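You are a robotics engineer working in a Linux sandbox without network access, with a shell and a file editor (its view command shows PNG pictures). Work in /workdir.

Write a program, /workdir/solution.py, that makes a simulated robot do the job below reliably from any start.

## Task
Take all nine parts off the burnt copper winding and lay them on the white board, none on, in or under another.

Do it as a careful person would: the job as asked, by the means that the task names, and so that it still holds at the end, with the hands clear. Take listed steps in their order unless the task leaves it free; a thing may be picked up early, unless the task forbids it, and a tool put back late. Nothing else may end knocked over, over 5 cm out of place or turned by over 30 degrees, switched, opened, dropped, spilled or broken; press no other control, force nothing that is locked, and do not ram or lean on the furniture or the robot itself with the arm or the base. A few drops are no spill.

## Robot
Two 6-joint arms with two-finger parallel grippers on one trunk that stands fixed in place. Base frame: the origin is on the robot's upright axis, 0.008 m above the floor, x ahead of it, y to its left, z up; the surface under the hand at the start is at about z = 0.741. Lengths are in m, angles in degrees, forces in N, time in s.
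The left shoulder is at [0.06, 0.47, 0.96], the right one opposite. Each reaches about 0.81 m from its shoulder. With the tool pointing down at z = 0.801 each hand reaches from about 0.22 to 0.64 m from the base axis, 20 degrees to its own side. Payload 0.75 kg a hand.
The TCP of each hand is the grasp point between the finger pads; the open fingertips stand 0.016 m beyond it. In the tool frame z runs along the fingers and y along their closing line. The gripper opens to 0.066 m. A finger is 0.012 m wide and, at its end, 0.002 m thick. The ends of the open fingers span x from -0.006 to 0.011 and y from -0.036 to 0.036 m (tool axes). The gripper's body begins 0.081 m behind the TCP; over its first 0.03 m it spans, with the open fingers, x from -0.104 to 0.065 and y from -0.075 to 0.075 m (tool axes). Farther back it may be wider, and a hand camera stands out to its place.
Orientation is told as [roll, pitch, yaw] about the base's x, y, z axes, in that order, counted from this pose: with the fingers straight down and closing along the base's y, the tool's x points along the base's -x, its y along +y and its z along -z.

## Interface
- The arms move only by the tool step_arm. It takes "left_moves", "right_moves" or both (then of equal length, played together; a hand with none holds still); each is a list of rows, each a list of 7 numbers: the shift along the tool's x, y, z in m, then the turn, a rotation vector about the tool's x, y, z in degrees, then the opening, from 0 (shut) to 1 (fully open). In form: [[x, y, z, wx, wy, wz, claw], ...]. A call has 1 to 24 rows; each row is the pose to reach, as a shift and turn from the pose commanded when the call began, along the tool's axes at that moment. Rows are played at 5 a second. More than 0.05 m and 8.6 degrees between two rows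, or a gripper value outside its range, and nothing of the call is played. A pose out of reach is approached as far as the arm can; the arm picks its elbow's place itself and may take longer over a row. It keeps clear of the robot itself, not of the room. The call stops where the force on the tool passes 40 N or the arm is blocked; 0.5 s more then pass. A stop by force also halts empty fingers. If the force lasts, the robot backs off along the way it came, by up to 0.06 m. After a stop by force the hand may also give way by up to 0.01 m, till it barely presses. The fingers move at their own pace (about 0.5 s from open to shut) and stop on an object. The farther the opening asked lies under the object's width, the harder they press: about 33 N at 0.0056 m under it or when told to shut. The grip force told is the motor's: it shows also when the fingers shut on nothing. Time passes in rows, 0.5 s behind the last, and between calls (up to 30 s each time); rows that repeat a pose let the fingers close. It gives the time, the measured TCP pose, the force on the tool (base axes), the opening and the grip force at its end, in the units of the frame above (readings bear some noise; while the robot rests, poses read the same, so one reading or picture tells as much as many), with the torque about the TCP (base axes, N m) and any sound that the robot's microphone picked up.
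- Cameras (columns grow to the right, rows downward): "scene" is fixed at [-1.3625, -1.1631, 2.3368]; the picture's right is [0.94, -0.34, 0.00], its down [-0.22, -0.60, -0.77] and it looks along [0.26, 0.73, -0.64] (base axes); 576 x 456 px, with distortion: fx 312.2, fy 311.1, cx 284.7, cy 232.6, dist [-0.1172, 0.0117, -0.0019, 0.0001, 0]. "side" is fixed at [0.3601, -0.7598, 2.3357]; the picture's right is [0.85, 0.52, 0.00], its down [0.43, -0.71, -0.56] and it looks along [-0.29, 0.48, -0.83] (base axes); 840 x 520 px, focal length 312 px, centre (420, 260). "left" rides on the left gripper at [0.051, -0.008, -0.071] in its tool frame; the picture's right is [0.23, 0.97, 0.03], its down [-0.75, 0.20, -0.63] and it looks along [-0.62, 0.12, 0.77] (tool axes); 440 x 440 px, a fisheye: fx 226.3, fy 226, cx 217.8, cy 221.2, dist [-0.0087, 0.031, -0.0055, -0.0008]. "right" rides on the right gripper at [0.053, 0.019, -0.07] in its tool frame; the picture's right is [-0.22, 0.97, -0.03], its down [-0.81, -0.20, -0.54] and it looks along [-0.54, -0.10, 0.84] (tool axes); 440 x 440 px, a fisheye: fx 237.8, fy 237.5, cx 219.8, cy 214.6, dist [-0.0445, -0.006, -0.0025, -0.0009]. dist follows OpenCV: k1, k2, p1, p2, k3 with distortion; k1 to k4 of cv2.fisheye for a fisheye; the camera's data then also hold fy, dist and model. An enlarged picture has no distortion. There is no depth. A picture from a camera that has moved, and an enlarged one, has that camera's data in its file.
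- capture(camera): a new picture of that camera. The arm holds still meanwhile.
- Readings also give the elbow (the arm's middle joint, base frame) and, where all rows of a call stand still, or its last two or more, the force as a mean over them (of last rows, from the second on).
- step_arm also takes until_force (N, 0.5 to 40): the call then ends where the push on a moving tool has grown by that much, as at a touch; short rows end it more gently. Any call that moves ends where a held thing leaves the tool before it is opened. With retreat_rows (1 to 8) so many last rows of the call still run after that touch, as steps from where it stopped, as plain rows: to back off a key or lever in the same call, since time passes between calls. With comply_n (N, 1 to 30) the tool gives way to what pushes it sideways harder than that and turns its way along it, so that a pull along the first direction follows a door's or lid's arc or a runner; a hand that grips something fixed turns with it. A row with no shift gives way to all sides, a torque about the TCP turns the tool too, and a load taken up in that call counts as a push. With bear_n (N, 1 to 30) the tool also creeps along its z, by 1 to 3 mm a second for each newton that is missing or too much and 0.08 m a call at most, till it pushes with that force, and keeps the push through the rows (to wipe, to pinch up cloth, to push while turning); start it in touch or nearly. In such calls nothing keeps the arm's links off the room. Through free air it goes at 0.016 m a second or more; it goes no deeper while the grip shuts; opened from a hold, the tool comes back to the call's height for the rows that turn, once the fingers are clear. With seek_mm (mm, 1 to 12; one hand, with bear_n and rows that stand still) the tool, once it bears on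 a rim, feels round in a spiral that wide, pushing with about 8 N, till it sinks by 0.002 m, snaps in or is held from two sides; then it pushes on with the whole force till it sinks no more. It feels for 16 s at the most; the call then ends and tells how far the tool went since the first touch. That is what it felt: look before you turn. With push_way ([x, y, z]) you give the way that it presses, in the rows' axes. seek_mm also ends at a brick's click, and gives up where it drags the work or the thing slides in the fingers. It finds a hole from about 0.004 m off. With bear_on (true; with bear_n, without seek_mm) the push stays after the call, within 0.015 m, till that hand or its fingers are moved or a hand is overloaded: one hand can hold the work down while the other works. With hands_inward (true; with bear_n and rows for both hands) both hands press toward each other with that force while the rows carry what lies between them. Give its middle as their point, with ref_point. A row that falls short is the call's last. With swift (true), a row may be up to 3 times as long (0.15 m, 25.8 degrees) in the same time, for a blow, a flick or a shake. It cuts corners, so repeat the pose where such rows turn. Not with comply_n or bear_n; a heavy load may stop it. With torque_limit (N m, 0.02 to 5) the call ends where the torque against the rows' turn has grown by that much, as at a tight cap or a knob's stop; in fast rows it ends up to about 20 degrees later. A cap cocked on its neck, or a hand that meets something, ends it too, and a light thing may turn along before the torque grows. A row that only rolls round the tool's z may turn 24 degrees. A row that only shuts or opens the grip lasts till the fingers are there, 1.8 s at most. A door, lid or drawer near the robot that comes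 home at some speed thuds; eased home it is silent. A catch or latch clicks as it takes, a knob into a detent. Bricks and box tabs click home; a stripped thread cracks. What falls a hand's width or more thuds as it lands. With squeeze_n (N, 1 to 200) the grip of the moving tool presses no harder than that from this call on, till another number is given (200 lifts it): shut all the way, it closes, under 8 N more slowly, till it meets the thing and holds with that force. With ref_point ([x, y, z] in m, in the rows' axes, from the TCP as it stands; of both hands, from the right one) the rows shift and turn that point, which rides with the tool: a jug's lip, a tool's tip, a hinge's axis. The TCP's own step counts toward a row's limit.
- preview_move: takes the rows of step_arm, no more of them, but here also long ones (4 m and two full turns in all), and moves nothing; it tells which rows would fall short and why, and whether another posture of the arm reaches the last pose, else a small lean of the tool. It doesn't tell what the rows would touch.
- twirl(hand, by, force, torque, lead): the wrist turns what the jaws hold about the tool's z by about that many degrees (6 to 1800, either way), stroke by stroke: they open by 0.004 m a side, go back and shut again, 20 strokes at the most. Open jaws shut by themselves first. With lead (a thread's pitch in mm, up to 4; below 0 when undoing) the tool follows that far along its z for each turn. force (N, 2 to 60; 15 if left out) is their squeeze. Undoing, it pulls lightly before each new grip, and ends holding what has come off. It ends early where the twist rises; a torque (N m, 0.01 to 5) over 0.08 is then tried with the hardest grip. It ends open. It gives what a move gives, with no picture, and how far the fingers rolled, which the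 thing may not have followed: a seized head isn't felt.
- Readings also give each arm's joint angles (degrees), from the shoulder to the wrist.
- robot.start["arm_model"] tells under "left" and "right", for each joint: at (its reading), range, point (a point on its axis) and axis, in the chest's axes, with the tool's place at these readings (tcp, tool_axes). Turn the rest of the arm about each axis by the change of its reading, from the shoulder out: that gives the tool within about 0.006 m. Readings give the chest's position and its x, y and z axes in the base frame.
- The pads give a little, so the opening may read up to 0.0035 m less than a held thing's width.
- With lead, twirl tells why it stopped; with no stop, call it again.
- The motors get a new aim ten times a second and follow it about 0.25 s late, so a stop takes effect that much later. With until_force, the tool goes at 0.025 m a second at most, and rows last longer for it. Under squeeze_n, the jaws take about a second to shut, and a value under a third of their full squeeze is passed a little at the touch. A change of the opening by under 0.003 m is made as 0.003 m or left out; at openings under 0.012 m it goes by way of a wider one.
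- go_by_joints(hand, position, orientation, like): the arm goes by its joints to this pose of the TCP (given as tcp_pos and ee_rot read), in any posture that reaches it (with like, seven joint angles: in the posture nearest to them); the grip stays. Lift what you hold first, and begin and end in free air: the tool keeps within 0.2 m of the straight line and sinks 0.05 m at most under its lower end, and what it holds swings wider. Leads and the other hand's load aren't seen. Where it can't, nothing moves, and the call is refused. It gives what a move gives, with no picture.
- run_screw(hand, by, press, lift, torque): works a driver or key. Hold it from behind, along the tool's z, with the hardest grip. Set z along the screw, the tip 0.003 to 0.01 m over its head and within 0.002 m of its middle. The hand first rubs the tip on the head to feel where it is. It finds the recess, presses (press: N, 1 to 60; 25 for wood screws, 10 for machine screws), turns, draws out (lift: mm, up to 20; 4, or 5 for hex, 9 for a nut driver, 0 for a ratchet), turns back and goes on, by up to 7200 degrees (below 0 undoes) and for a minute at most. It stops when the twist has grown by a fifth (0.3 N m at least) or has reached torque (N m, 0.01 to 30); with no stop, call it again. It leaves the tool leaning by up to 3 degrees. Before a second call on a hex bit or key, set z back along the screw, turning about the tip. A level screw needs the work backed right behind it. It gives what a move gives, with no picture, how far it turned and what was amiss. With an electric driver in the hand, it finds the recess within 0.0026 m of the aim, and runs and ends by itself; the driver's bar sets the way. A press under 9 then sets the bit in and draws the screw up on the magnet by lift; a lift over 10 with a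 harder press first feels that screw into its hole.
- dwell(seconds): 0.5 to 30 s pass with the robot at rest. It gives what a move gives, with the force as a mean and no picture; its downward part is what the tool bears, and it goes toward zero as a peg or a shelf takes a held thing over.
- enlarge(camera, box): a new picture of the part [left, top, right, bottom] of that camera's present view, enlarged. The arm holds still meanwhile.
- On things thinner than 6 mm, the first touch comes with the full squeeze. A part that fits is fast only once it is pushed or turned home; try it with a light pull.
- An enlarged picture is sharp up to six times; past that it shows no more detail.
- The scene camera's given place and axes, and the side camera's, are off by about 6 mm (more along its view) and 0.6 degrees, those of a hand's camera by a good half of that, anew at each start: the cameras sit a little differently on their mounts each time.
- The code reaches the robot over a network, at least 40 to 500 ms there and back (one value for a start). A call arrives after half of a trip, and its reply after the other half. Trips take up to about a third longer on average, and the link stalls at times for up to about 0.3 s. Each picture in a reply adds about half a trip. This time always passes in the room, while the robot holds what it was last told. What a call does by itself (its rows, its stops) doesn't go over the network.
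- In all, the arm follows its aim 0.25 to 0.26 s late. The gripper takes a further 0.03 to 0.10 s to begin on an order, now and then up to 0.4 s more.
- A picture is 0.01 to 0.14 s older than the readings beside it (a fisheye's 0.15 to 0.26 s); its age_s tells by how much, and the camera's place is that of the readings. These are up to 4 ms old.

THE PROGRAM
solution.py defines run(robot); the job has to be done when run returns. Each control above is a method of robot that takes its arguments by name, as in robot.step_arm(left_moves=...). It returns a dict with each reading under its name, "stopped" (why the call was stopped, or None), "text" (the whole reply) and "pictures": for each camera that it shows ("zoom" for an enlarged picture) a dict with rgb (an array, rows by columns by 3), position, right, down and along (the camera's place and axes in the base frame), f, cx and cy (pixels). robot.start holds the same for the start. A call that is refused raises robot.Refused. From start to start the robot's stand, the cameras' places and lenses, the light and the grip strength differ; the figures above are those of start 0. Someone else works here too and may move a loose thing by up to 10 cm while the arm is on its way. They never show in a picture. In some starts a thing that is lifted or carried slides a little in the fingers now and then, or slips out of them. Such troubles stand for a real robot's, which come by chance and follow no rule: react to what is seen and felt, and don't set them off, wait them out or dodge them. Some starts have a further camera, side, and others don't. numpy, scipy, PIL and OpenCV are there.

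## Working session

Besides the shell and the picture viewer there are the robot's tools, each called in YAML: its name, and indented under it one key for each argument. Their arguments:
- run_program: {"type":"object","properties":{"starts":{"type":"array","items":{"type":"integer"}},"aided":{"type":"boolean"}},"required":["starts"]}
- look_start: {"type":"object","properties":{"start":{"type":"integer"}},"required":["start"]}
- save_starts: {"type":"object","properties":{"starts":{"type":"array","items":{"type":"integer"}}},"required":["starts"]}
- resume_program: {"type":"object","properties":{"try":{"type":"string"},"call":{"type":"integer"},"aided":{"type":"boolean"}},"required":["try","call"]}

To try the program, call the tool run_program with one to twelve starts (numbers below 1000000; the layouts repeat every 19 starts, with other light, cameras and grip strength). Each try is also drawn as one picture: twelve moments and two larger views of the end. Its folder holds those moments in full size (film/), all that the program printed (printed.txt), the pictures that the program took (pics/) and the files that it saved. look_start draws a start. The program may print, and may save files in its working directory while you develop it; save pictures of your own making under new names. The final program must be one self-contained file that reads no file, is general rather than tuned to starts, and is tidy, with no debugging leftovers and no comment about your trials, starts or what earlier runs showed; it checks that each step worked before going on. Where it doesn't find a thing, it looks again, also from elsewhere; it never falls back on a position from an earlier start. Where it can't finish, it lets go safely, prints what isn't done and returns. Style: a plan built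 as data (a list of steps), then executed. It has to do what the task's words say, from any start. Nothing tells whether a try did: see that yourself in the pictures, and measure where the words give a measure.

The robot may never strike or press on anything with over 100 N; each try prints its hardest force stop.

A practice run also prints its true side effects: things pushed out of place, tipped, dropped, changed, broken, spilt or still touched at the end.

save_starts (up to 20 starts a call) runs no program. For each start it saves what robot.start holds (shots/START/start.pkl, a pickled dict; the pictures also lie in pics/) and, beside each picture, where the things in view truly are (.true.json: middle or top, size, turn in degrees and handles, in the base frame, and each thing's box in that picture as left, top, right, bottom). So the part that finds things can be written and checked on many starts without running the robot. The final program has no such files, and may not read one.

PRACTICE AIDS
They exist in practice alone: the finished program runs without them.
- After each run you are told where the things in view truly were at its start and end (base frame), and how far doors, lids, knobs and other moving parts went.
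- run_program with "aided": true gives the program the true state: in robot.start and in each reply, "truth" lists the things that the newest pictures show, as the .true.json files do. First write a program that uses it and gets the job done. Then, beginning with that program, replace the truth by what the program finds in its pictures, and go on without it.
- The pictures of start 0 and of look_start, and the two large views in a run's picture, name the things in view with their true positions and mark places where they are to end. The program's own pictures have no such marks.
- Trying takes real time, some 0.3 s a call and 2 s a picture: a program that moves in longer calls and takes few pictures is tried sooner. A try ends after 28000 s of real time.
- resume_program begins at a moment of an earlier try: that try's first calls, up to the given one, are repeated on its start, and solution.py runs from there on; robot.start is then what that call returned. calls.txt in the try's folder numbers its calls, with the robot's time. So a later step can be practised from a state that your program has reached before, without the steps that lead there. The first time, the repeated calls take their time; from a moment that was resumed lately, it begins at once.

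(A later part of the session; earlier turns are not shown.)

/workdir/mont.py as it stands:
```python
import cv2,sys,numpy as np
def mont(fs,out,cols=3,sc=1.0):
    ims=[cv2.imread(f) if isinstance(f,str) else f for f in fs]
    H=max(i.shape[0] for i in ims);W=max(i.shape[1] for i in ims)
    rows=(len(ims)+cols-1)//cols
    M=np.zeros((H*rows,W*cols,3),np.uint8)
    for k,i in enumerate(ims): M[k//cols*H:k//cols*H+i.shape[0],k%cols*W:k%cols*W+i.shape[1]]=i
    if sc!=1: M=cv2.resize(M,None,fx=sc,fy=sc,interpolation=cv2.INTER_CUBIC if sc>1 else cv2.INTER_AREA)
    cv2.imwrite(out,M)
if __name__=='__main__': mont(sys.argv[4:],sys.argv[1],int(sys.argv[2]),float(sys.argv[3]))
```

View /workdir/tmp/m.png

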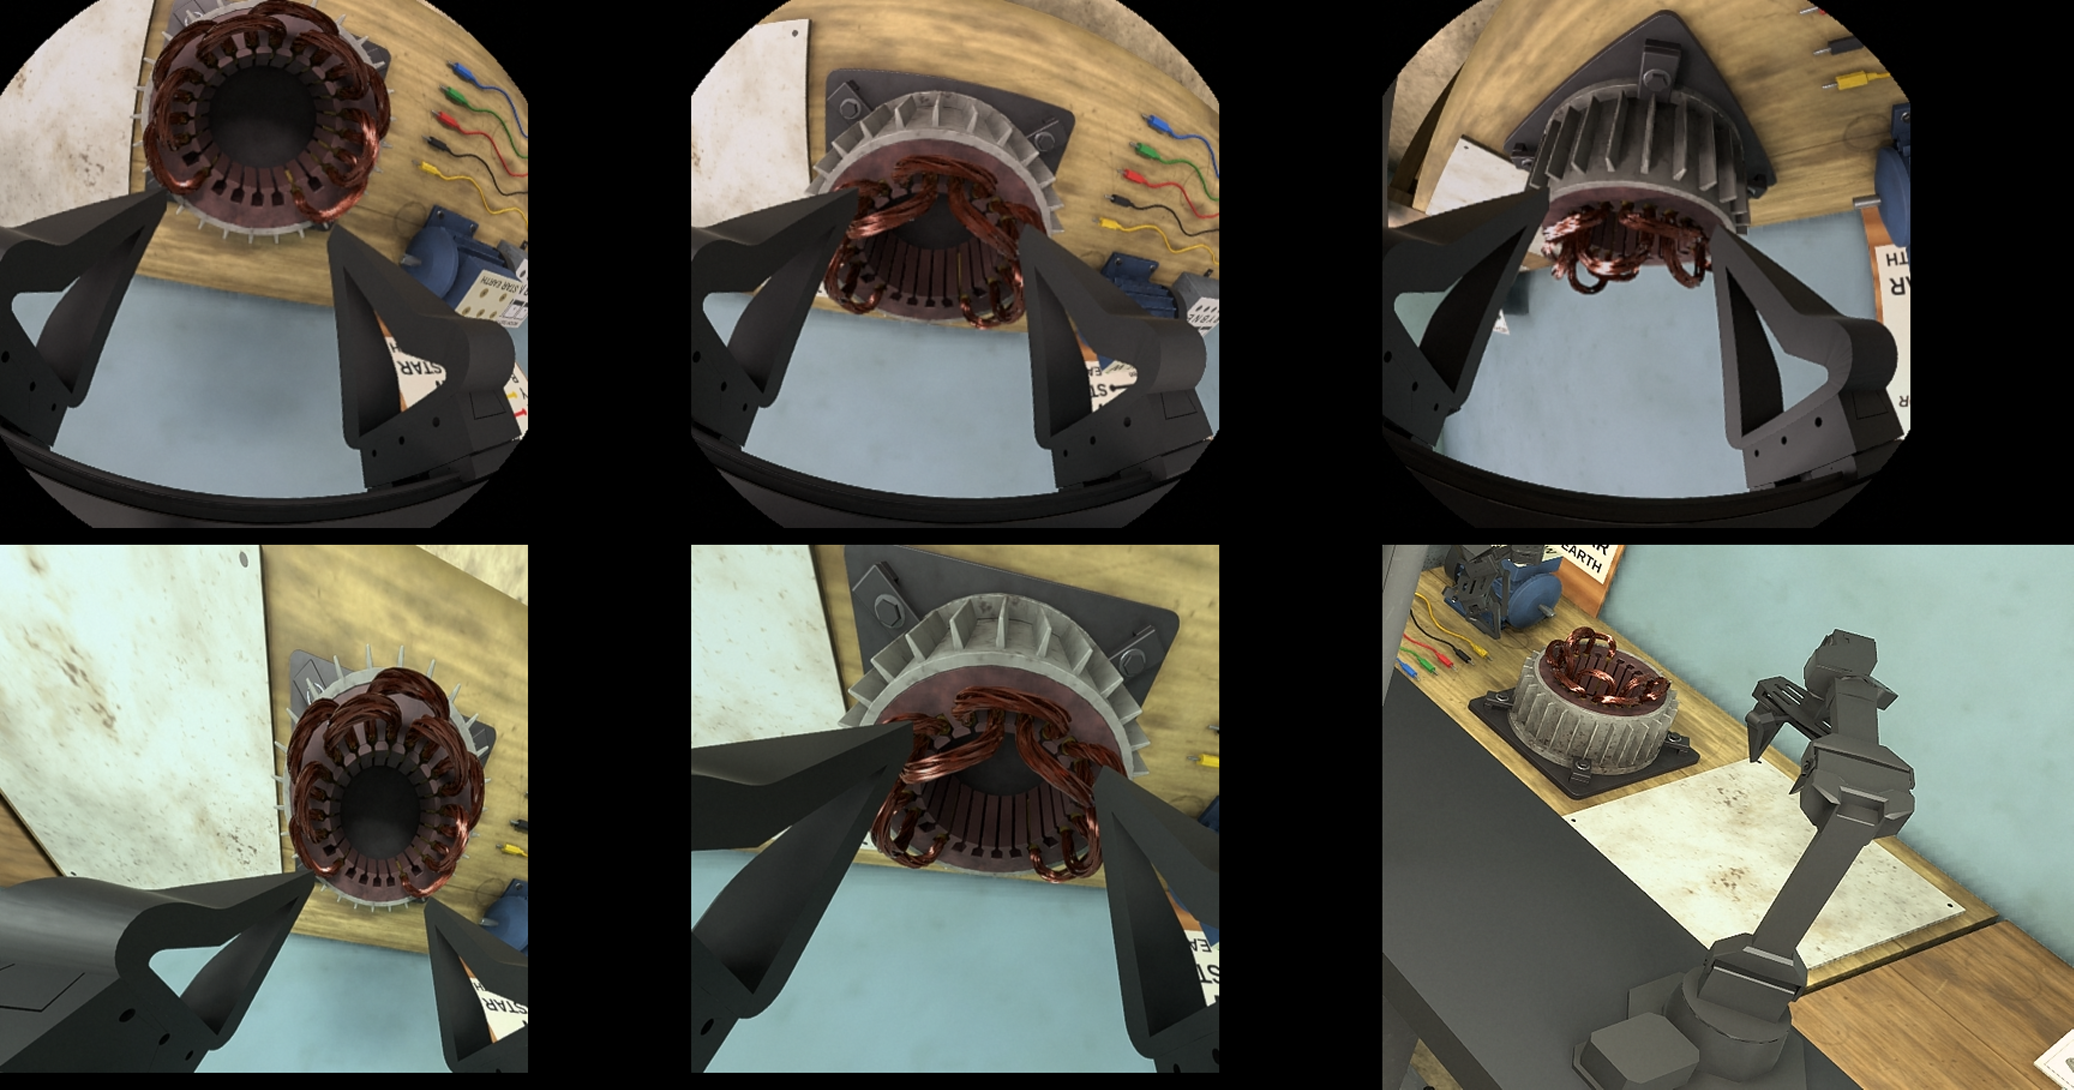

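```bash
cd /workdir; python3 - <<'E'
import pickle,numpy as np
from scipy.spatial.transform import Rotation as Rot
np.set_printoptions(precision=3,suppress=True,linewidth=200)
for s in range(20):
    d=pickle.load(open(f'shots/{s}/start.pkl','rb'))
    p=d['pictures']; o=[s,p['scene']['position'],p['scene']['f'],p['scene']['rgb'].shape[:2]]
    for h in ('left',):
        R=Rot.from_euler('xyz',d[h+'_ee_rot'],degrees=True).as_matrix()@np.diag([-1.,1,-1])
        o+=[R.T@(p[h]['position']-d[h+'_tcp_pos']),R.T@p[h]['along'],p[h]['f'],p[h].get('model')]
    if 'side' in p: o+=[p['side']['position'],p['side'].get('model')]
    print(*o)
E
mkdir -p dev; cat > dev/base0.py <<'E'
import numpy as np, pickle, cv2
from scipy.spatial.transform import Rotation as Rot
np.set_printoptions(precision=4,suppress=True,linewidth=200)
R0=np.diag([-1.,1,-1])
def rx(a): return Rot.from_euler('x',a,degrees=True).as_matrix()
def ry(a): return Rot.from_euler('y',a,degrees=True).as_matrix()
def rz(a): return Rot.from_euler('z',a,degrees=True).as_matrix()
def E(r,p,y): return Rot.from_euler('xyz',[r,p,y],degrees=True).as_matrix()@R0
def pose(r,h): return np.array(r[h+'_tcp_pos']), E(*r[h+'_ee_rot'])
SH={'left':np.array([.06,.47,.96]),'right':np.array([.06,-.47,.96])}
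M={'left':-1,'right':1}
LIM=np.array([[-175,175],[-104,70],[12,178],[-175,175],[-105,126],[-175,175.]])
def fk(h,q):
    m=M[h];A=rz(m*q[0]);B=A@ry(q[1]+q[2]);R=B@rz(m*q[3])@ry(q[4])@rz(m*q[5])
    return SH[h]+A@ry(q[1])@[.06,0,.3]+B[:,2]*.3+R[:,2]*.2,R
def ik(h,p,R):
    m=M[h];w=p-.2*R[:,2]-SH[h];az=np.degrees(np.arctan2(w[1],w[0]));r=np.hypot(w[0],w[1]);d=np.hypot(r,w[2])
    L1=np.hypot(.06,.3);L2=.3;off=np.degrees(np.arctan2(.06,.3))
    if d>L1+L2: return None
    bend=np.degrees(np.arccos((d*d-L1*L1-L2*L2)/(2*L1*L2)))
    a1=np.degrees(np.arctan2(r,w[2])-np.arccos((d*d+L1*L1-L2*L2)/(2*L1*d)))
    W=(rz(az)@ry(a1+bend)).T@R
    return np.array([m*az,a1-off,bend+off,m*np.degrees(np.arctan2(W[1,2],W[0,2])),np.degrees(np.arccos(W[2,2])),m*np.degrees(np.arctan2(W[2,1],-W[2,0]))])
def ok(q,mg=3): return q is not None and (q>LIM[:,0]+mg).all() and (q<LIM[:,1]-mg).all()
class Bot:
    def __init__(s,robot):
        s.r=robot;s.last=robot.start;s.cmd={h:pose(s.last,h) for h in M};s.g={h:1. for h in M};s.log=[('start',robot.start,None)]
    def rows(s,h,poses,g=None,tag='',**k):
        if g is not None: s.g[h]=g
        for i in range(0,len(poses),24):
            p0,Ra=s.cmd[h];ch=poses[i:i+24]
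            rows=[[float(x) for x in [*(Ra.T@(p-p0)),*Rot.from_matrix(Ra.T@R).as_rotvec(degrees=True),s.g[h]]] for p,R in ch]
            r=s.r.step_arm(**{h+'_moves':rows},**k);s.last=r;s.cmd[h]=ch[-1]
            s.log.append(('go',r,(h,s.cmd[h],tag)))
            p,R=pose(r,h)
            print(tag,h,'t',r['t'],'p',p,'err',(p-s.cmd[h][0])*1000,Rot.from_matrix(R@s.cmd[h][1].T).as_rotvec(degrees=True).round(1),'F',r[h+'_ft_force'],'w',r[h+'_gripper_width'],r[h+'_finger_force'],'q',r[h+'_joint angles'],r['stopped'],{k:v for k,v in r.items() if k not in s.r.start and 'allow' not in k})
            if r['stopped']:
                s.cmd[h]=(p,R);break
        return r
    def line(s,h,p,R=None,g=None,step=0.03,hold=0,**k):
        p0,Ra=s.cmd[h];R=Ra if R is None else R;p=np.array(p,float)
        w=Rot.from_matrix(Ra.T@R).as_rotvec(degrees=True)
        n=int(max(1,np.ceil(np.linalg.norm(p-p0)/step),np.ceil(np.linalg.norm(w)/8)))
        return s.rows(h,[(p0+(p-p0)*i/n,Ra@Rot.from_rotvec(w*i/n,degrees=True).as_matrix()) for i in list(range(1,n+1))+[n]*hold],g,**k)
    def joint(s,h,p,R,g=None,**k):
        qa=ik(h,*s.cmd[h]);qb=ik(h,np.array(p,float),R)
        n=1
        while True:
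            P=[fk(h,qa+(qb-qa)*i/n) for i in range(n+1)]
            if all(np.linalg.norm(a[0]-b[0])<.035 and Rot.from_matrix(a[1].T@b[1]).magnitude()<np.radians(8) for a,b in zip(P,P[1:])) and np.abs(qb-qa).max()/n<12: break
            n+=1
        return s.rows(h,P[1:],g,**k)
    def settle(s,h,p,R,n=2):
        for _ in range(n):
            pm,Rm=pose(s.last,h)
            s.line(h,s.cmd[h][0]+(p-pm),R@Rm.T@s.cmd[h][1],tag='settle')
    def grip(s,h,g,n=4,**k): return s.rows(h,[s.cmd[h]]*n,g,tag='grip',**k)
    def shot(s,h,tag=''):
        r=s.r.capture(camera=h);s.log.append(('cap',r,(h,{k:v for k,v in s.last.items() if k!='pictures'},tag)));return r
    def zoom(s,cam,pt,half,tag=''):
        c=s.r.start['pictures'][cam];d=np.array(pt)-c['position'];x=np.array([d@c['right'],d@c['down']])/(d@c['along'])
        if 'dist' in c:
            r2=x@x;x=x*(1+c['dist'][0]*r2+c['dist'][1]*r2*r2)
        u,v=x*c['f']+[c['cx'],c['cy']];H,W=c['rgb'].shape[:2]
        r=s.r.enlarge(camera=cam,box=[int(u-W/2/half),int(v-H/2/half),int(u+W/2/half),int(v+H/2/half)]);s.log.append(('zoom',r,(cam,{k:v for k,v in s.last.items() if k!='pictures'},tag)));return r
    def coils(s,r=None): return [t for t in (r or s.last)['truth'] if 'coil' in t['name']]
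    def save(s): pickle.dump(s.log,open('log.pkl','wb'))
def stator_truth(things):
    up=[t for t in things if t['name'].startswith('upper')]
    c=(np.array(up[0]['centre'])+np.array(up[3]['centre']))/2
    sc=up[0]['size'][2]/0.128
    return c[:2],up[0]['foot_top_z'][0],sc,up[0]['yaw']-90
E
cat > dev/exp1.py <<'E'
def run(robot):
    b=Bot(robot)
    try: main(b)
    finally: b.save()
def main(b):
    c,z0,sc,yaw=stator_truth(b.last['truth'])
    b.joint('right',[0.3,-0.35,1.05],E(0,0,0))
    b.joint('left',[0.3,0.45,1.05],E(0,0,0))
    b.zoom('scene',[*c,0.83],7);b.zoom('side',[*c,0.83],7)
    b.zoom('scene',[.3,-.35,1.1],7);b.zoom('side',[.3,-.35,1.1],5)
    for ang,r,h,al,spot in ((150,0.0685,0.119,30,(0.42,-0.12)),(210,0.0685,0.119,30,(0.33,-0.14)),(180,0.09,0.091,35,(0.5,-0.05))):
        C=rz(ang+yaw)   # u,v,w
        p=np.array([*c,z0])+C@[r*sc,0,h*sc]
        best=None
        for fl in (90,-90):
            G=ry(al)@rz(fl)@R0
            q=ik('left',p,C@G);print(q)
            if ok(q) and (best is None or abs(q[5])<best[0]): best=(abs(q[5]),G)
        G=best[1];R=C@G
        b.joint('left',p-0.06*R[:,2]+[0,0,.05],R,g=0.7)
        b.line('left',p-0.05*R[:,2],R);b.settle('left',p-0.05*R[:,2],R)
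        b.shot('left','pre')
        b.line('left',b.cmd['left'][0]+0.05*R[:,2],step=0.015);b.settle('left',p,R,1)
        b.shot('left','at')
        b.grip('left',0)
        b.shot('left','gripped')
        for i in range(8):
            b.line('left',b.cmd['left'][0]+[0,0,0.015],step=0.005,tag='pull')
            print([ (t['centre'],t['yaw'],t['tilt']) for t in b.coils() if t['foot_top_z'][0]>z0+0.0005])
        b.shot('left','pulled')
        b.joint('left',[0.36,0.03,1.0],rz(120)@G)
        for y in (45,):
            Rr=E(0,-50,90);b.joint('right',[0.36,-0.07,0.95],Rr)
            r_=b.shot('right','coil');print([ (t['centre'],t['yaw'],t['tilt']) for t in b.coils(r_) if t['foot_top_z'][0]>z0+0.0005])
        b.joint('right',[0.3,-0.35,1.05],E(0,0,0))
        b.zoom('scene',[.36,.03,1.0],7);b.zoom('side',[.36,.03,1.0],7)
        az=np.degrees(np.arctan2(spot[1]-.47,spot[0]-.06))
        C2=rz(az)@ry(-75)
        print(ik('left',np.array([*spot,0.78]),C2@G))
        b.joint('left',[*spot,0.95],C2@G)
        b.line('left',[*spot,0.82])
        b.line('left',[*spot,0.741+0.036],step=0.01,tag='down')
        b.shot('left','down');b.zoom('side',[*spot,.78],6)
        b.grip('left',0.6)
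        b.line('left',b.cmd['left'][0]-0.05*b.cmd['left'][1][:,2],step=0.01)
        b.line('left',b.cmd['left'][0]+[0,0,.2])
        r_=b.shot('left','laid');print([ (t['centre'],t['yaw'],t['tilt'],t['foot_top_z']) for t in b.coils(r_) if t['foot_top_z'][0]<z0-0.005])
    b.zoom('side',[.42,-.15,.75],5)
E
cat dev/base0.py dev/exp1.py > solution.py
```

```text
0 [-1.363 -1.163  2.337] 312.2 (456, 576) [ 0.054 -0.008 -0.072] [-0.622  0.119  0.774] 226.3 fisheye [ 0.36  -0.76   2.336] None
1 [-1.458 -1.593  1.566] 260.0 (456, 576) [ 0.053 -0.008 -0.073] [-0.572  0.181  0.8  ] 208.3 fisheye [-2.304  1.654  1.566] None
2 [-1.216 -1.446  2.232] 306.9 (456, 576) [ 0.059 -0.017 -0.074] [-0.522  0.13   0.843] 213.7 fisheye
3 [ 0.434 -1.036  1.667] 350.5 (456, 576) [ 0.051 -0.016 -0.07 ] [-0.573  0.123  0.811] 231.6 fisheye
4 [ 0.274 -1.056  2.253] 299.0 (456, 576) [ 0.057 -0.014 -0.073] [-0.59   0.103  0.801] 233.1 fisheye [-1.558 -1.353  2.254] None
5 [-0.678 -1.12   2.323] 329.5 (456, 576) [ 0.05  -0.012 -0.071] [-0.638  0.153  0.755] 226.6 fisheye [-2.106  1.409  2.322] None
6 [-2.541  1.188  1.563] 475.6 (456, 576) [ 0.056 -0.014 -0.075] [-0.534  0.186  0.825] 212.3 fisheye [-1.785 -1.597  1.339] None
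7 [-1.438 -1.142  2.289] 282.1 (456, 576) [ 0.056 -0.017 -0.07 ] [-0.603  0.158  0.782] 210.5 fisheye
8 [ 0.469 -0.768  2.235] 302.3 (456, 576) [ 0.053 -0.017 -0.07 ] [-0.617  0.18   0.766] 233.2 fisheye [-0.024 -1.202  2.235] None
9 [-0.129  0.004  1.494] 325.5 (456, 576) [ 0.052 -0.019 -0.073] [-0.55   0.164  0.819] 233.5 fisheye
10 [-2.624  1.227  1.72 ] 389.2 (456, 576) [ 0.047 -0.017 -0.07 ] [-0.643  0.12   0.756] 223.1 fisheye [-2.28   1.263  2.231] None
11 [ 0.391 -0.949  2.07 ] 341.8 (456, 576) [ 0.052 -0.013 -0.069] [-0.596  0.099  0.797] 225.2 fisheye [-0.103 -1.595  2.254] None
12 [-2.552  1.799  1.857] 497.4 (456, 576) [ 0.049 -0.015 -0.069] [-0.542  0.196  0.818] 232.9 fisheye
13 [ 0.236 -1.141  2.028] 330.0 (456, 576) [ 0.05  -0.012 -0.072] [-0.609  0.184  0.772] 235.5 fisheye
14 [-0.128 -0.019  1.498] 326.5 (456, 576) [ 0.056 -0.014 -0.072] [-0.654  0.128  0.746] 218.9 fisheye
15 [-2.309  1.31   2.14 ] 292.5 (456, 576) [ 0.051 -0.014 -0.071] [-0.567  0.192  0.801] 213.8 fisheye
16 [-0.131 -0.023  1.496] 328.9 (456, 576) [ 0.05  -0.016 -0.075] [-0.585  0.168  0.793] 225.9 fisheye
17 [-1.128 -1.275  2.329] 310.8 (456, 576) [ 0.057 -0.011 -0.072] [-0.528  0.17   0.832] 232.3 fisheye
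18 [-2.623  1.289  1.602] 459.2 (456, 576) [ 0.051 -0.014 -0.072] [-0.562  0.207  0.801] 223.8 fisheye [-2.429  0.921  2.221] None
19 [-0.134 -0.007  1.488] 297.7 (456, 576) [ 0.056 -0.011 -0.073] [-0.506  0.155  0.849] 220.9 fisheye
```

run_program:
  starts: [0]
  aided: true

```text
start 0: the program ran to its end; ended at 161 s after 109 calls; force stops 2, the hardest at 49 N; side effects: none; picture: runs/003_start0/film.png
truly, at the start (base frame, m): white board top [0.48, -0.184, 0.741], turned -90.0 degrees; lower burnt coil middle [0.499, 0.234, 0.836], turned 60.0 degrees; lower burnt coil middle [0.42, 0.234, 0.836], turned 120.0 degrees; lower burnt coil middle [0.38, 0.165, 0.836], turned -180.0 degrees; lower burnt coil middle [0.42, 0.097, 0.836], turned -120.0 degrees; lower burnt coil middle [0.499, 0.097, 0.836], turned -60.0 degrees; upper burnt coil middle [0.459, 0.234, 0.85], turned 90.0 degrees; upper burnt coil middle [0.4, 0.2, 0.85], turned 150.0 degrees; upper burnt coil middle [0.4, 0.131, 0.85], turned -150.0 degrees; upper burnt coil middle [0.46, 0.097, 0.85], turned -90.0 degrees; green plug middle [0.332, 0.412, 0.738], turned 180.0 degrees; red plug middle [0.372, 0.412, 0.738], turned 180.0 degrees; blue plug middle [0.292, 0.412, 0.738], turned 180.0 degrees; black plug middle [0.412, 0.412, 0.738], turned 180.0 degrees; yellow plug middle [0.452, 0.413, 0.738], turned 180.0 degrees
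truly, at the end (base frame, m): white board top [0.48, -0.184, 0.741], turned -90.0 degrees; lower burnt coil middle [0.499, 0.234, 0.836], turned 60.0 degrees; lower burnt coil middle [0.42, 0.234, 0.836], turned 120.0 degrees; lower burnt coil middle [0.38, 0.166, 0.838], turned 178.0 degrees; lower burnt coil middle [0.42, 0.097, 0.836], turned -120.0 degrees; lower burnt coil middle [0.499, 0.097, 0.836], turned -60.0 degrees; upper burnt coil middle [0.459, 0.234, 0.85], turned 90.0 degrees; upper burnt coil middle [0.407, -0.179, 0.75], turned -77.0 degrees; upper burnt coil middle [0.279, -0.205, 0.75], turned -117.0 degrees; upper burnt coil middle [0.46, 0.097, 0.85], turned -90.0 degrees; wing nut middle [0.335, -0.717, 0.889], turned -90.0 degrees
166, 0.838], 178.0, 0)]
 left t 136.3 p [0.3564 0.0329 0.9993] err [-3.6  2.9 -0.7] [0.5 0.1 0. ] F [-7.8, 9.4, -1.5] w 0.0 22.8 q [54.8, 12.9, 0.0, 91.6, 4.2, 41.2, -97.6] None {}
 right t 140.8 p [ 0.3579 -0.0698  0.9525] err [-2.1  0.2  2.5] [0.3 0.6 0.2] F [-8.3, -7.9, 1.0] w 0.0659 0.1 q [39.4, 14.3, 0.0, 107.0, 63.8, 42.0, -94.3] None {}
[([0.38, 0.166, 0.838], 178.0, 0)]
 right t 145.6 p [ 0.304  -0.3443  1.0472] err [ 4.   5.7 -2.8] [1.  0.5 0.6] F [10.4, 4.6, 3.7] w 0.0659 0.2 q [26.4, -15.9, 0.0, 109.3, 1.2, 86.7, 25.7] None {}
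[49.7636 57.6485 59.446   0.     22.9055 90.    ]
 left t 151.8 p [ 0.4963 -0.0512  0.9511] err [-3.7 -1.2  1.1] [ 0.   0.  -0.4] F [-15.6, 18.0, -3.8] w 0.0 23.4 q [50.0, 44.5, 0.0, 51.0, 0.2, 44.6, 89.7] None {}
 left t 153.5 p [ 0.5001 -0.0523  0.8266] err [ 0.1 -2.3  6.6] [-0.2 -0.2 -0. ] F [3.2, -3.5, 3.9] w 0.0 23.2 q [49.9, 53.3, 0.0, 58.8, 0.0, 27.6, 90.0] None {}
down left t 155.2 p [ 0.4993 -0.0511  0.7805] err [-0.7 -1.1  3.5] [ 0.1  0.1 -0. ] F [-3.1, 3.8, 5.4] w 0.0 22.9 q [49.9, 57.8, 0.0, 59.0, 0.1, 23.3, 90.0] None {}
grip left t 157.5 p [ 0.4994 -0.0505  0.7787] err [-0.6 -0.5  1.7] [0.2 0.1 0.1] F [-9.6, 12.6, 4.3] w 0.0401 0.1 q [49.9, 58.0, 0.0, 59.0, -0.1, 23.2, 90.1] None {'left_mean force': [-8.25, 10.77, 4.37], 'right_mean force': [8.9, 5.35, 3.15]}
 left t 159.1 p [ 0.4896 -0.0405  0.7782] err [ 10.3602 -15.0348 -37.1022] [ 1.1 -0.5 -1.3] F [-0.8, 2.1, -1.6] w 0.0401 0.0 q [50.0, 55.3, 0.0, 64.7, -0.1, 20.5, 88.4] stopped in row 5 (left hand): the force on the tool passed its limit at 49 N (the readings are from after the stop); the commanded pose is now the measured one {'stops so far': '1, the hardest at 49 N', 'stopped in row 5 (left hand)': 'the force on the tool passed its limit at 49 N (the readings are from after the stop); the commanded pose is now the measured one'}
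 left t 160.3 p [ 0.4873 -0.0418  0.7782] err [  -2.3   -1.3 -200. ] [ 1.  -0.8 -1.2] F [3.8, -3.4, -2.1] w 0.0401 0.0 q [50.3, 55.2, 0.0, 64.7, -1.2, 20.9, 88.1] stopped in row 3 (left hand): the force on the tool passed its limit at 45 N (the readings are from after the stop); the commanded pose is now the measured one {'stops so far': '2, the hardest at 49 N', 'stopped in row 3 (left hand)': 'the force on the tool passed its limit at 45 N (the readings are from after the stop); the commanded pose is now the measured one'}
[([0.407, -0.179, 0.75], -77.0, 89, [0.739, 0.76]), ([0.279, -0.205, 0.75], -117.0, 89, [0.739, 0.76])]
```

```bash
cd /workdir; grep -E "^(pull|grip|down|\[\()" runs/003_start0/printed.txt | sed -e 's/ q \[[^]]*\]//' | cut -c1-190 | sed -n '1,17p;19,24p;41,52p'; cd runs/003_start0/pics; ls *.png | tr '\n' ' '
```

```text
grip left t 17.8 p [0.3971 0.202  0.8984] err [-7.0078  4.4    -4.0025] [0.4 1.7 0.8] F [-16.2, 11.3, 4.2] w 0.0091 33.1 None {'left_mean force': [-14.83, 9.65, 4.4], 'right_mean force': [9.
pull left t 19.6 p [0.3999 0.2002 0.9035] err [ -4.2078   2.6    -13.9025] [0.9 1.8 0.4] F [-3.6, 2.1, -9.4] w 0.0087 33.2 None {'heard': 'pop'}
[([0.402, 0.198, 0.855], 149.0, 2)]
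pull left t 21.1 p [0.4008 0.1996 0.9177] err [ -3.3078   2.     -14.7025] [1.2 1.6 0.1] F [-0.5, -0.7, -11.3] w 0.0087 32.7 None {}
[([0.402, 0.198, 0.87], 147.0, 3)]
pull left t 22.6 p [0.4014 0.1992 0.933 ] err [ -2.7078   1.6    -14.4025] [1.  1.6 0.1] F [0.1, -0.6, -10.1] w 0.0087 32.7 None {}
[([0.403, 0.198, 0.885], 147.0, 3)]
pull left t 24.1 p [0.4016 0.1993 0.9486] err [ -2.5078   1.7    -13.8025] [1.  1.5 0.2] F [-0.3, -0.2, -9.1] w 0.0086 32.3 None {}
[([0.404, 0.198, 0.901], 147.0, 3)]
pull left t 25.6 p [0.4025 0.1987 0.9646] err [ -1.6078   1.1    -12.8025] [ 1.1  1.3 -0.1] F [-1.0, -0.3, -10.0] w 0.0086 33.0 None {}
[([0.405, 0.198, 0.917], 147.0, 3)]
pull left t 27.1 p [0.4032 0.1984 0.9788] err [ -0.9078   0.8    -13.6025] [1.2 1.4 0.1] F [0.5, -0.1, -9.6] w 0.0086 32.8 None {}
[([0.406, 0.199, 0.931], 147.0, 3)]
pull left t 28.4 p [0.4032 0.1985 0.9945] err [ -0.9078   0.9    -12.9025] [1.1 1.3 0.1] F [0.4, 0.3, -9.9] w 0.0086 33.0 None {}
[([0.407, 0.199, 0.947], 148.0, 3)]
pull left t 29.8 p [0.4037 0.198  1.0085] err [ -0.4078   0.4    -13.9025] [1.2 1.4 0.1] F [1.7, 0.0, -8.9] w 0.0086 32.7 None {}
[([0.408, 0.199, 0.961], 148.0, 3)]
down left t 50.8 p [ 0.4223 -0.1162  0.7745] err [ 2.3  3.8 -2.5] [ 1.   0.3 -0.2] F [-6.5, 11.1, 4.7] w 0.008 33.1 None {}
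grip left t 53.1 p [ 0.4228 -0.1159  0.7743] err [ 2.8  4.1 -2.7] [ 1.1  0.1 -0.1] F [-7.6, 14.0, 5.6] w 0.0401 0.4 None {'left_mean force': [-7.31, 13.36, 5.04], 'right_mean force': [9.48, 
[([0.407, -0.179, 0.75], -77.0, 89, [0.739, 0.76])]
grip left t 69.0 p [0.4013 0.1319 0.9026] err [ 0.5922 -1.3     2.3975] [-0.1 -0.2 -0.1] F [3.0, -8.7, 8.6] w 0.0114 33.5 None {'left_mean force': [2.19, -7.46, 7.4], 'right_mean force': [9.
pull left t 70.7 p [0.4006 0.1321 0.9028] err [ -0.1078  -1.1    -12.4025] [ 0.1  0.3 -0.5] F [1.0, 3.2, -13.0] w 0.0114 33.4 None {}
pull left t 72.3 p [0.3986 0.1334 0.9099] err [ -2.1078   0.2    -20.3025] [ 1.1  1.2 -0.1] F [0.0, 0.8, -14.2] w 0.0114 33.2 None {'heard': 'pop'}
[([0.407, -0.179, 0.75], -77.0, 89, [0.739, 0.76]), ([0.279, -0.205, 0.75], -117.0, 89, [0.739, 0.76])]
grip left t 121.7 p [0.3714 0.1653 0.8769] err [0.6576 1.9    1.7848] [-0.4 -0.1  1.3] F [-5.4, 7.1, 2.2] w 0.0129 33.1 None {'left_mean force': [-5.6, 6.76, 2.66], 'right_mean force': [9.86
pull left t 123.5 p [0.3703 0.1657 0.8771] err [ -0.4424   2.3    -13.0152] [0.2 0.7 1.3] F [6.3, -3.2, -15.5] w 0.0129 32.8 None {}
pull left t 125.1 p [0.3678 0.1673 0.879 ] err [ -2.9424   3.9    -26.1152] [1.6 2.  1.6] F [6.4, -7.0, -24.5] w 0.0127 32.7 None {}
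pull left t 126.6 p [0.364  0.1695 0.8826] err [ -6.7424   6.1    -37.5152] [2.4 3.2 2.2] F [4.7, -6.2, -33.0] w 0.0122 32.9 None {}
pull left t 128.1 p [0.364  0.1677 0.9114] err [ -6.7424   4.3    -23.7152] [1.8 2.2 1.1] F [-10.0, 0.6, -9.4] w 0.0065 5.5 None {'heard': 'pop'}
[([0.383, 0.165, 0.859], 177.0, 4)]
pull left t 129.2 p [0.369  0.1663 0.9228] err [ -1.7424   2.9    -27.3152] [1.5 0.8 0. ] F [0.9, 1.1, -0.9] w 0.0 23.1 stopped in row 1 (left hand): the held thing left the tool; the comman
[([0.38, 0.166, 0.838], 178.0, 0)]
pull left t 130.7 p [0.3675 0.1687 0.9261] err [ -1.5   2.4 -11.7] [1.3 0.8 0. ] F [0.5, 1.7, -8.8] w 0.0 22.9 None {}
[([0.38, 0.166, 0.838], 178.0, 0)]
pull left t 132.2 p [0.3672 0.1684 0.941 ] err [ -1.8   2.1 -11.8] [1.2 0.7 0.1] F [0.4, 1.5, -8.1] w 0.0 22.4 None {}
000_left.png 000_right.png 000_scene.png 000_side.png 003_zoom.png 005_zoom.png 006_zoom.png 007_zoom.png 013_left.png 016_left.png 019_left.png 030_left.png 034_right.png 036_zoom.png 038_zoom.png 043_left.png 044_zoom.png 049_left.png 055_left.png 059_left.png 061_left.png 072_left.png 076_right.png 079_zoom.png 080_zoom.png 085_left.png 086_zoom.png 091_left.png 097_left.png 100_left.png 103_left.png 113_left.png 117_right.png 120_zoom.png 121_zoom.png 126_left.png 127_zoom.png 131_left.png 132_zoom.png 
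```

View /workdir/runs/003_start0/film.png

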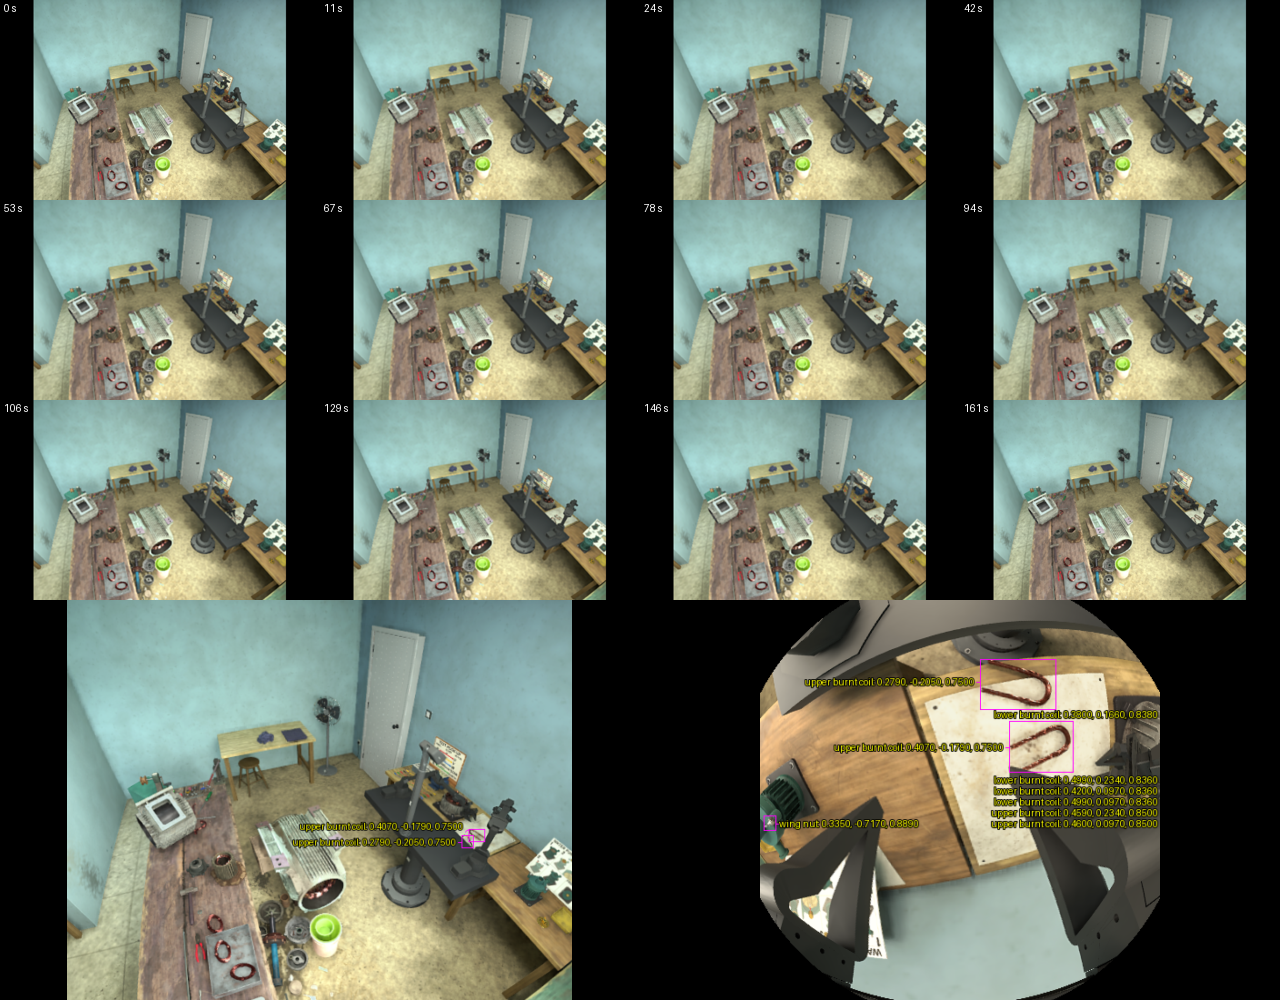

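```bash
cd /workdir/runs/003_start0/pics; python3 - <<'E'
import sys;sys.path.insert(0,'/workdir')
import cv2
from mont import mont
def c(f):
    i=cv2.imread(f);H,W=i.shape[:2];return i[H//2-220:H//2+220,W//2-220:W//2+220]
mont([c(f+'.png') for f in '013_left 019_left 034_right 036_zoom 097_left 103_left 044_zoom 127_zoom 005_zoom 006_zoom 132_zoom 043_left'.split()],'/workdir/tmp/m.png',4,1.1)
E
```

```text
(no output)
```

View /workdir/tmp/m.png

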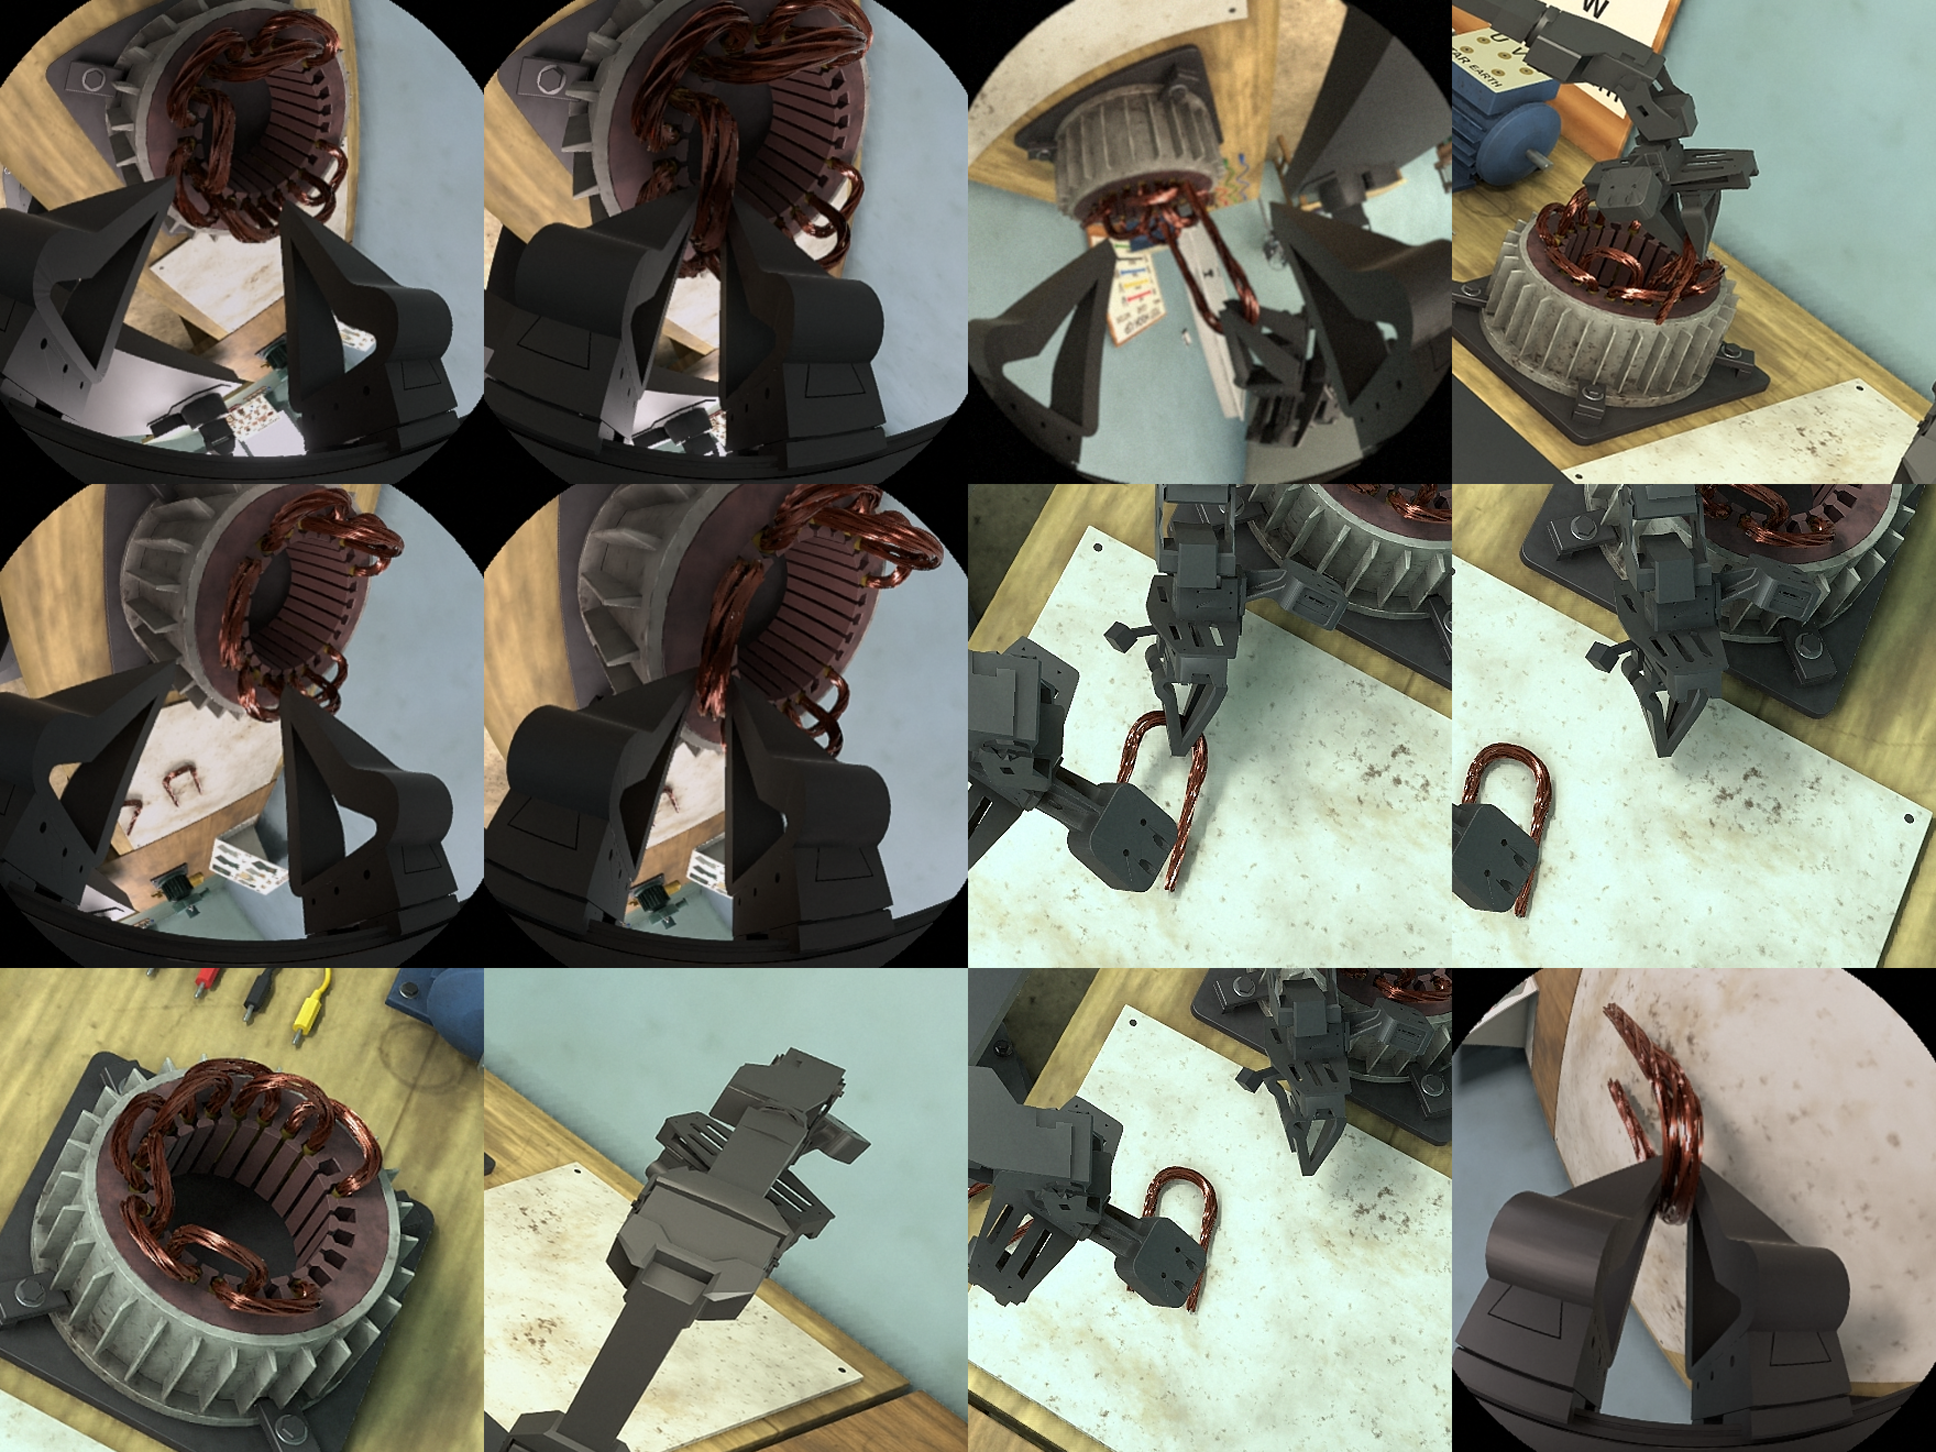

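```bash
cd /workdir; cat > dev/cam.py <<'E'
import numpy as np, cv2, pickle, json, sys
from scipy.spatial.transform import Rotation as Rot
sys.path.insert(0,'/workdir')
from mont import mont
np.set_printoptions(precision=4,suppress=True,linewidth=200)
class Cam:
    def __init__(s,p):
        s.p=np.array(p['position'],float);R=np.array([p['right'],p['down'],p['along']],float).T
        U,_,V=np.linalg.svd(R);s.R=U@V
        s.f=np.array([p['f'],p.get('fy',p['f'])]);s.c=np.array([p['cx'],p['cy']]);s.k=p.get('dist');s.model=p.get('model');s.rgb=p['rgb']
    def proj(s,P):
        X=(np.asarray(P)-s.p)@s.R
        if s.model=='fisheye':
            r=np.hypot(X[...,0],X[...,1])+1e-12;t=np.arctan2(r,X[...,2]);t2=t*t;k=s.k
            x=X[...,:2]*(t*(1+t2*(k[0]+t2*(k[1]+t2*(k[2]+t2*k[3]))))/r)[...,None]
        else:
            x=X[...,:2]/X[...,2:]
            if s.model=='radial':
                r2=(x*x).sum(-1,keepdims=True);x=x*(1+s.k[0]*r2+s.k[1]*r2*r2)
        return x*s.f+s.c-0.5
    def rect(s,c,z,half,n=600):
        g=np.linspace(-half,half,n);X,Y=np.meshgrid(c[0]+g,c[1]-g)
        uv=s.proj(np.stack([X,Y,X*0+z],-1)).astype(np.float32)
        return cv2.remap(s.rgb[...,::-1].copy(),uv[...,0],uv[...,1],cv2.INTER_CUBIC)
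def load(f):
    d=json.load(open(f+'.json'));d['rgb']=cv2.imread(f+'.png')[...,::-1].copy();return Cam(d)
E
cat > /tmp/a.py <<'E'
import sys;sys.path.insert(0,'/workdir/dev')
from cam import *
c=load('runs/002_start0/pics/006_left')
a=c.rect((0.4595,0.1655),0.855,0.15,901)
c=load('runs/003_start0/pics/005_zoom');print(c.f,c.c,c.rgb.shape)
b=c.rect((0.4595,0.1655),0.855,0.15,901)
out=[]
for im in (a,b):
    im=(255*(im/255.)**0.6).astype(np.uint8)
    for k in range(0,901,30):
        cv2.line(im,(k,447),(k,453),(0,255,0));cv2.line(im,(447,k),(453,k),(0,255,0))
    out.append(im)
mont(out,'tmp/m.png',2)
E
python3 /tmp/a.py
```

```text
[2166. 2166.] [-321.9  -41.6] (520, 840, 3)
```

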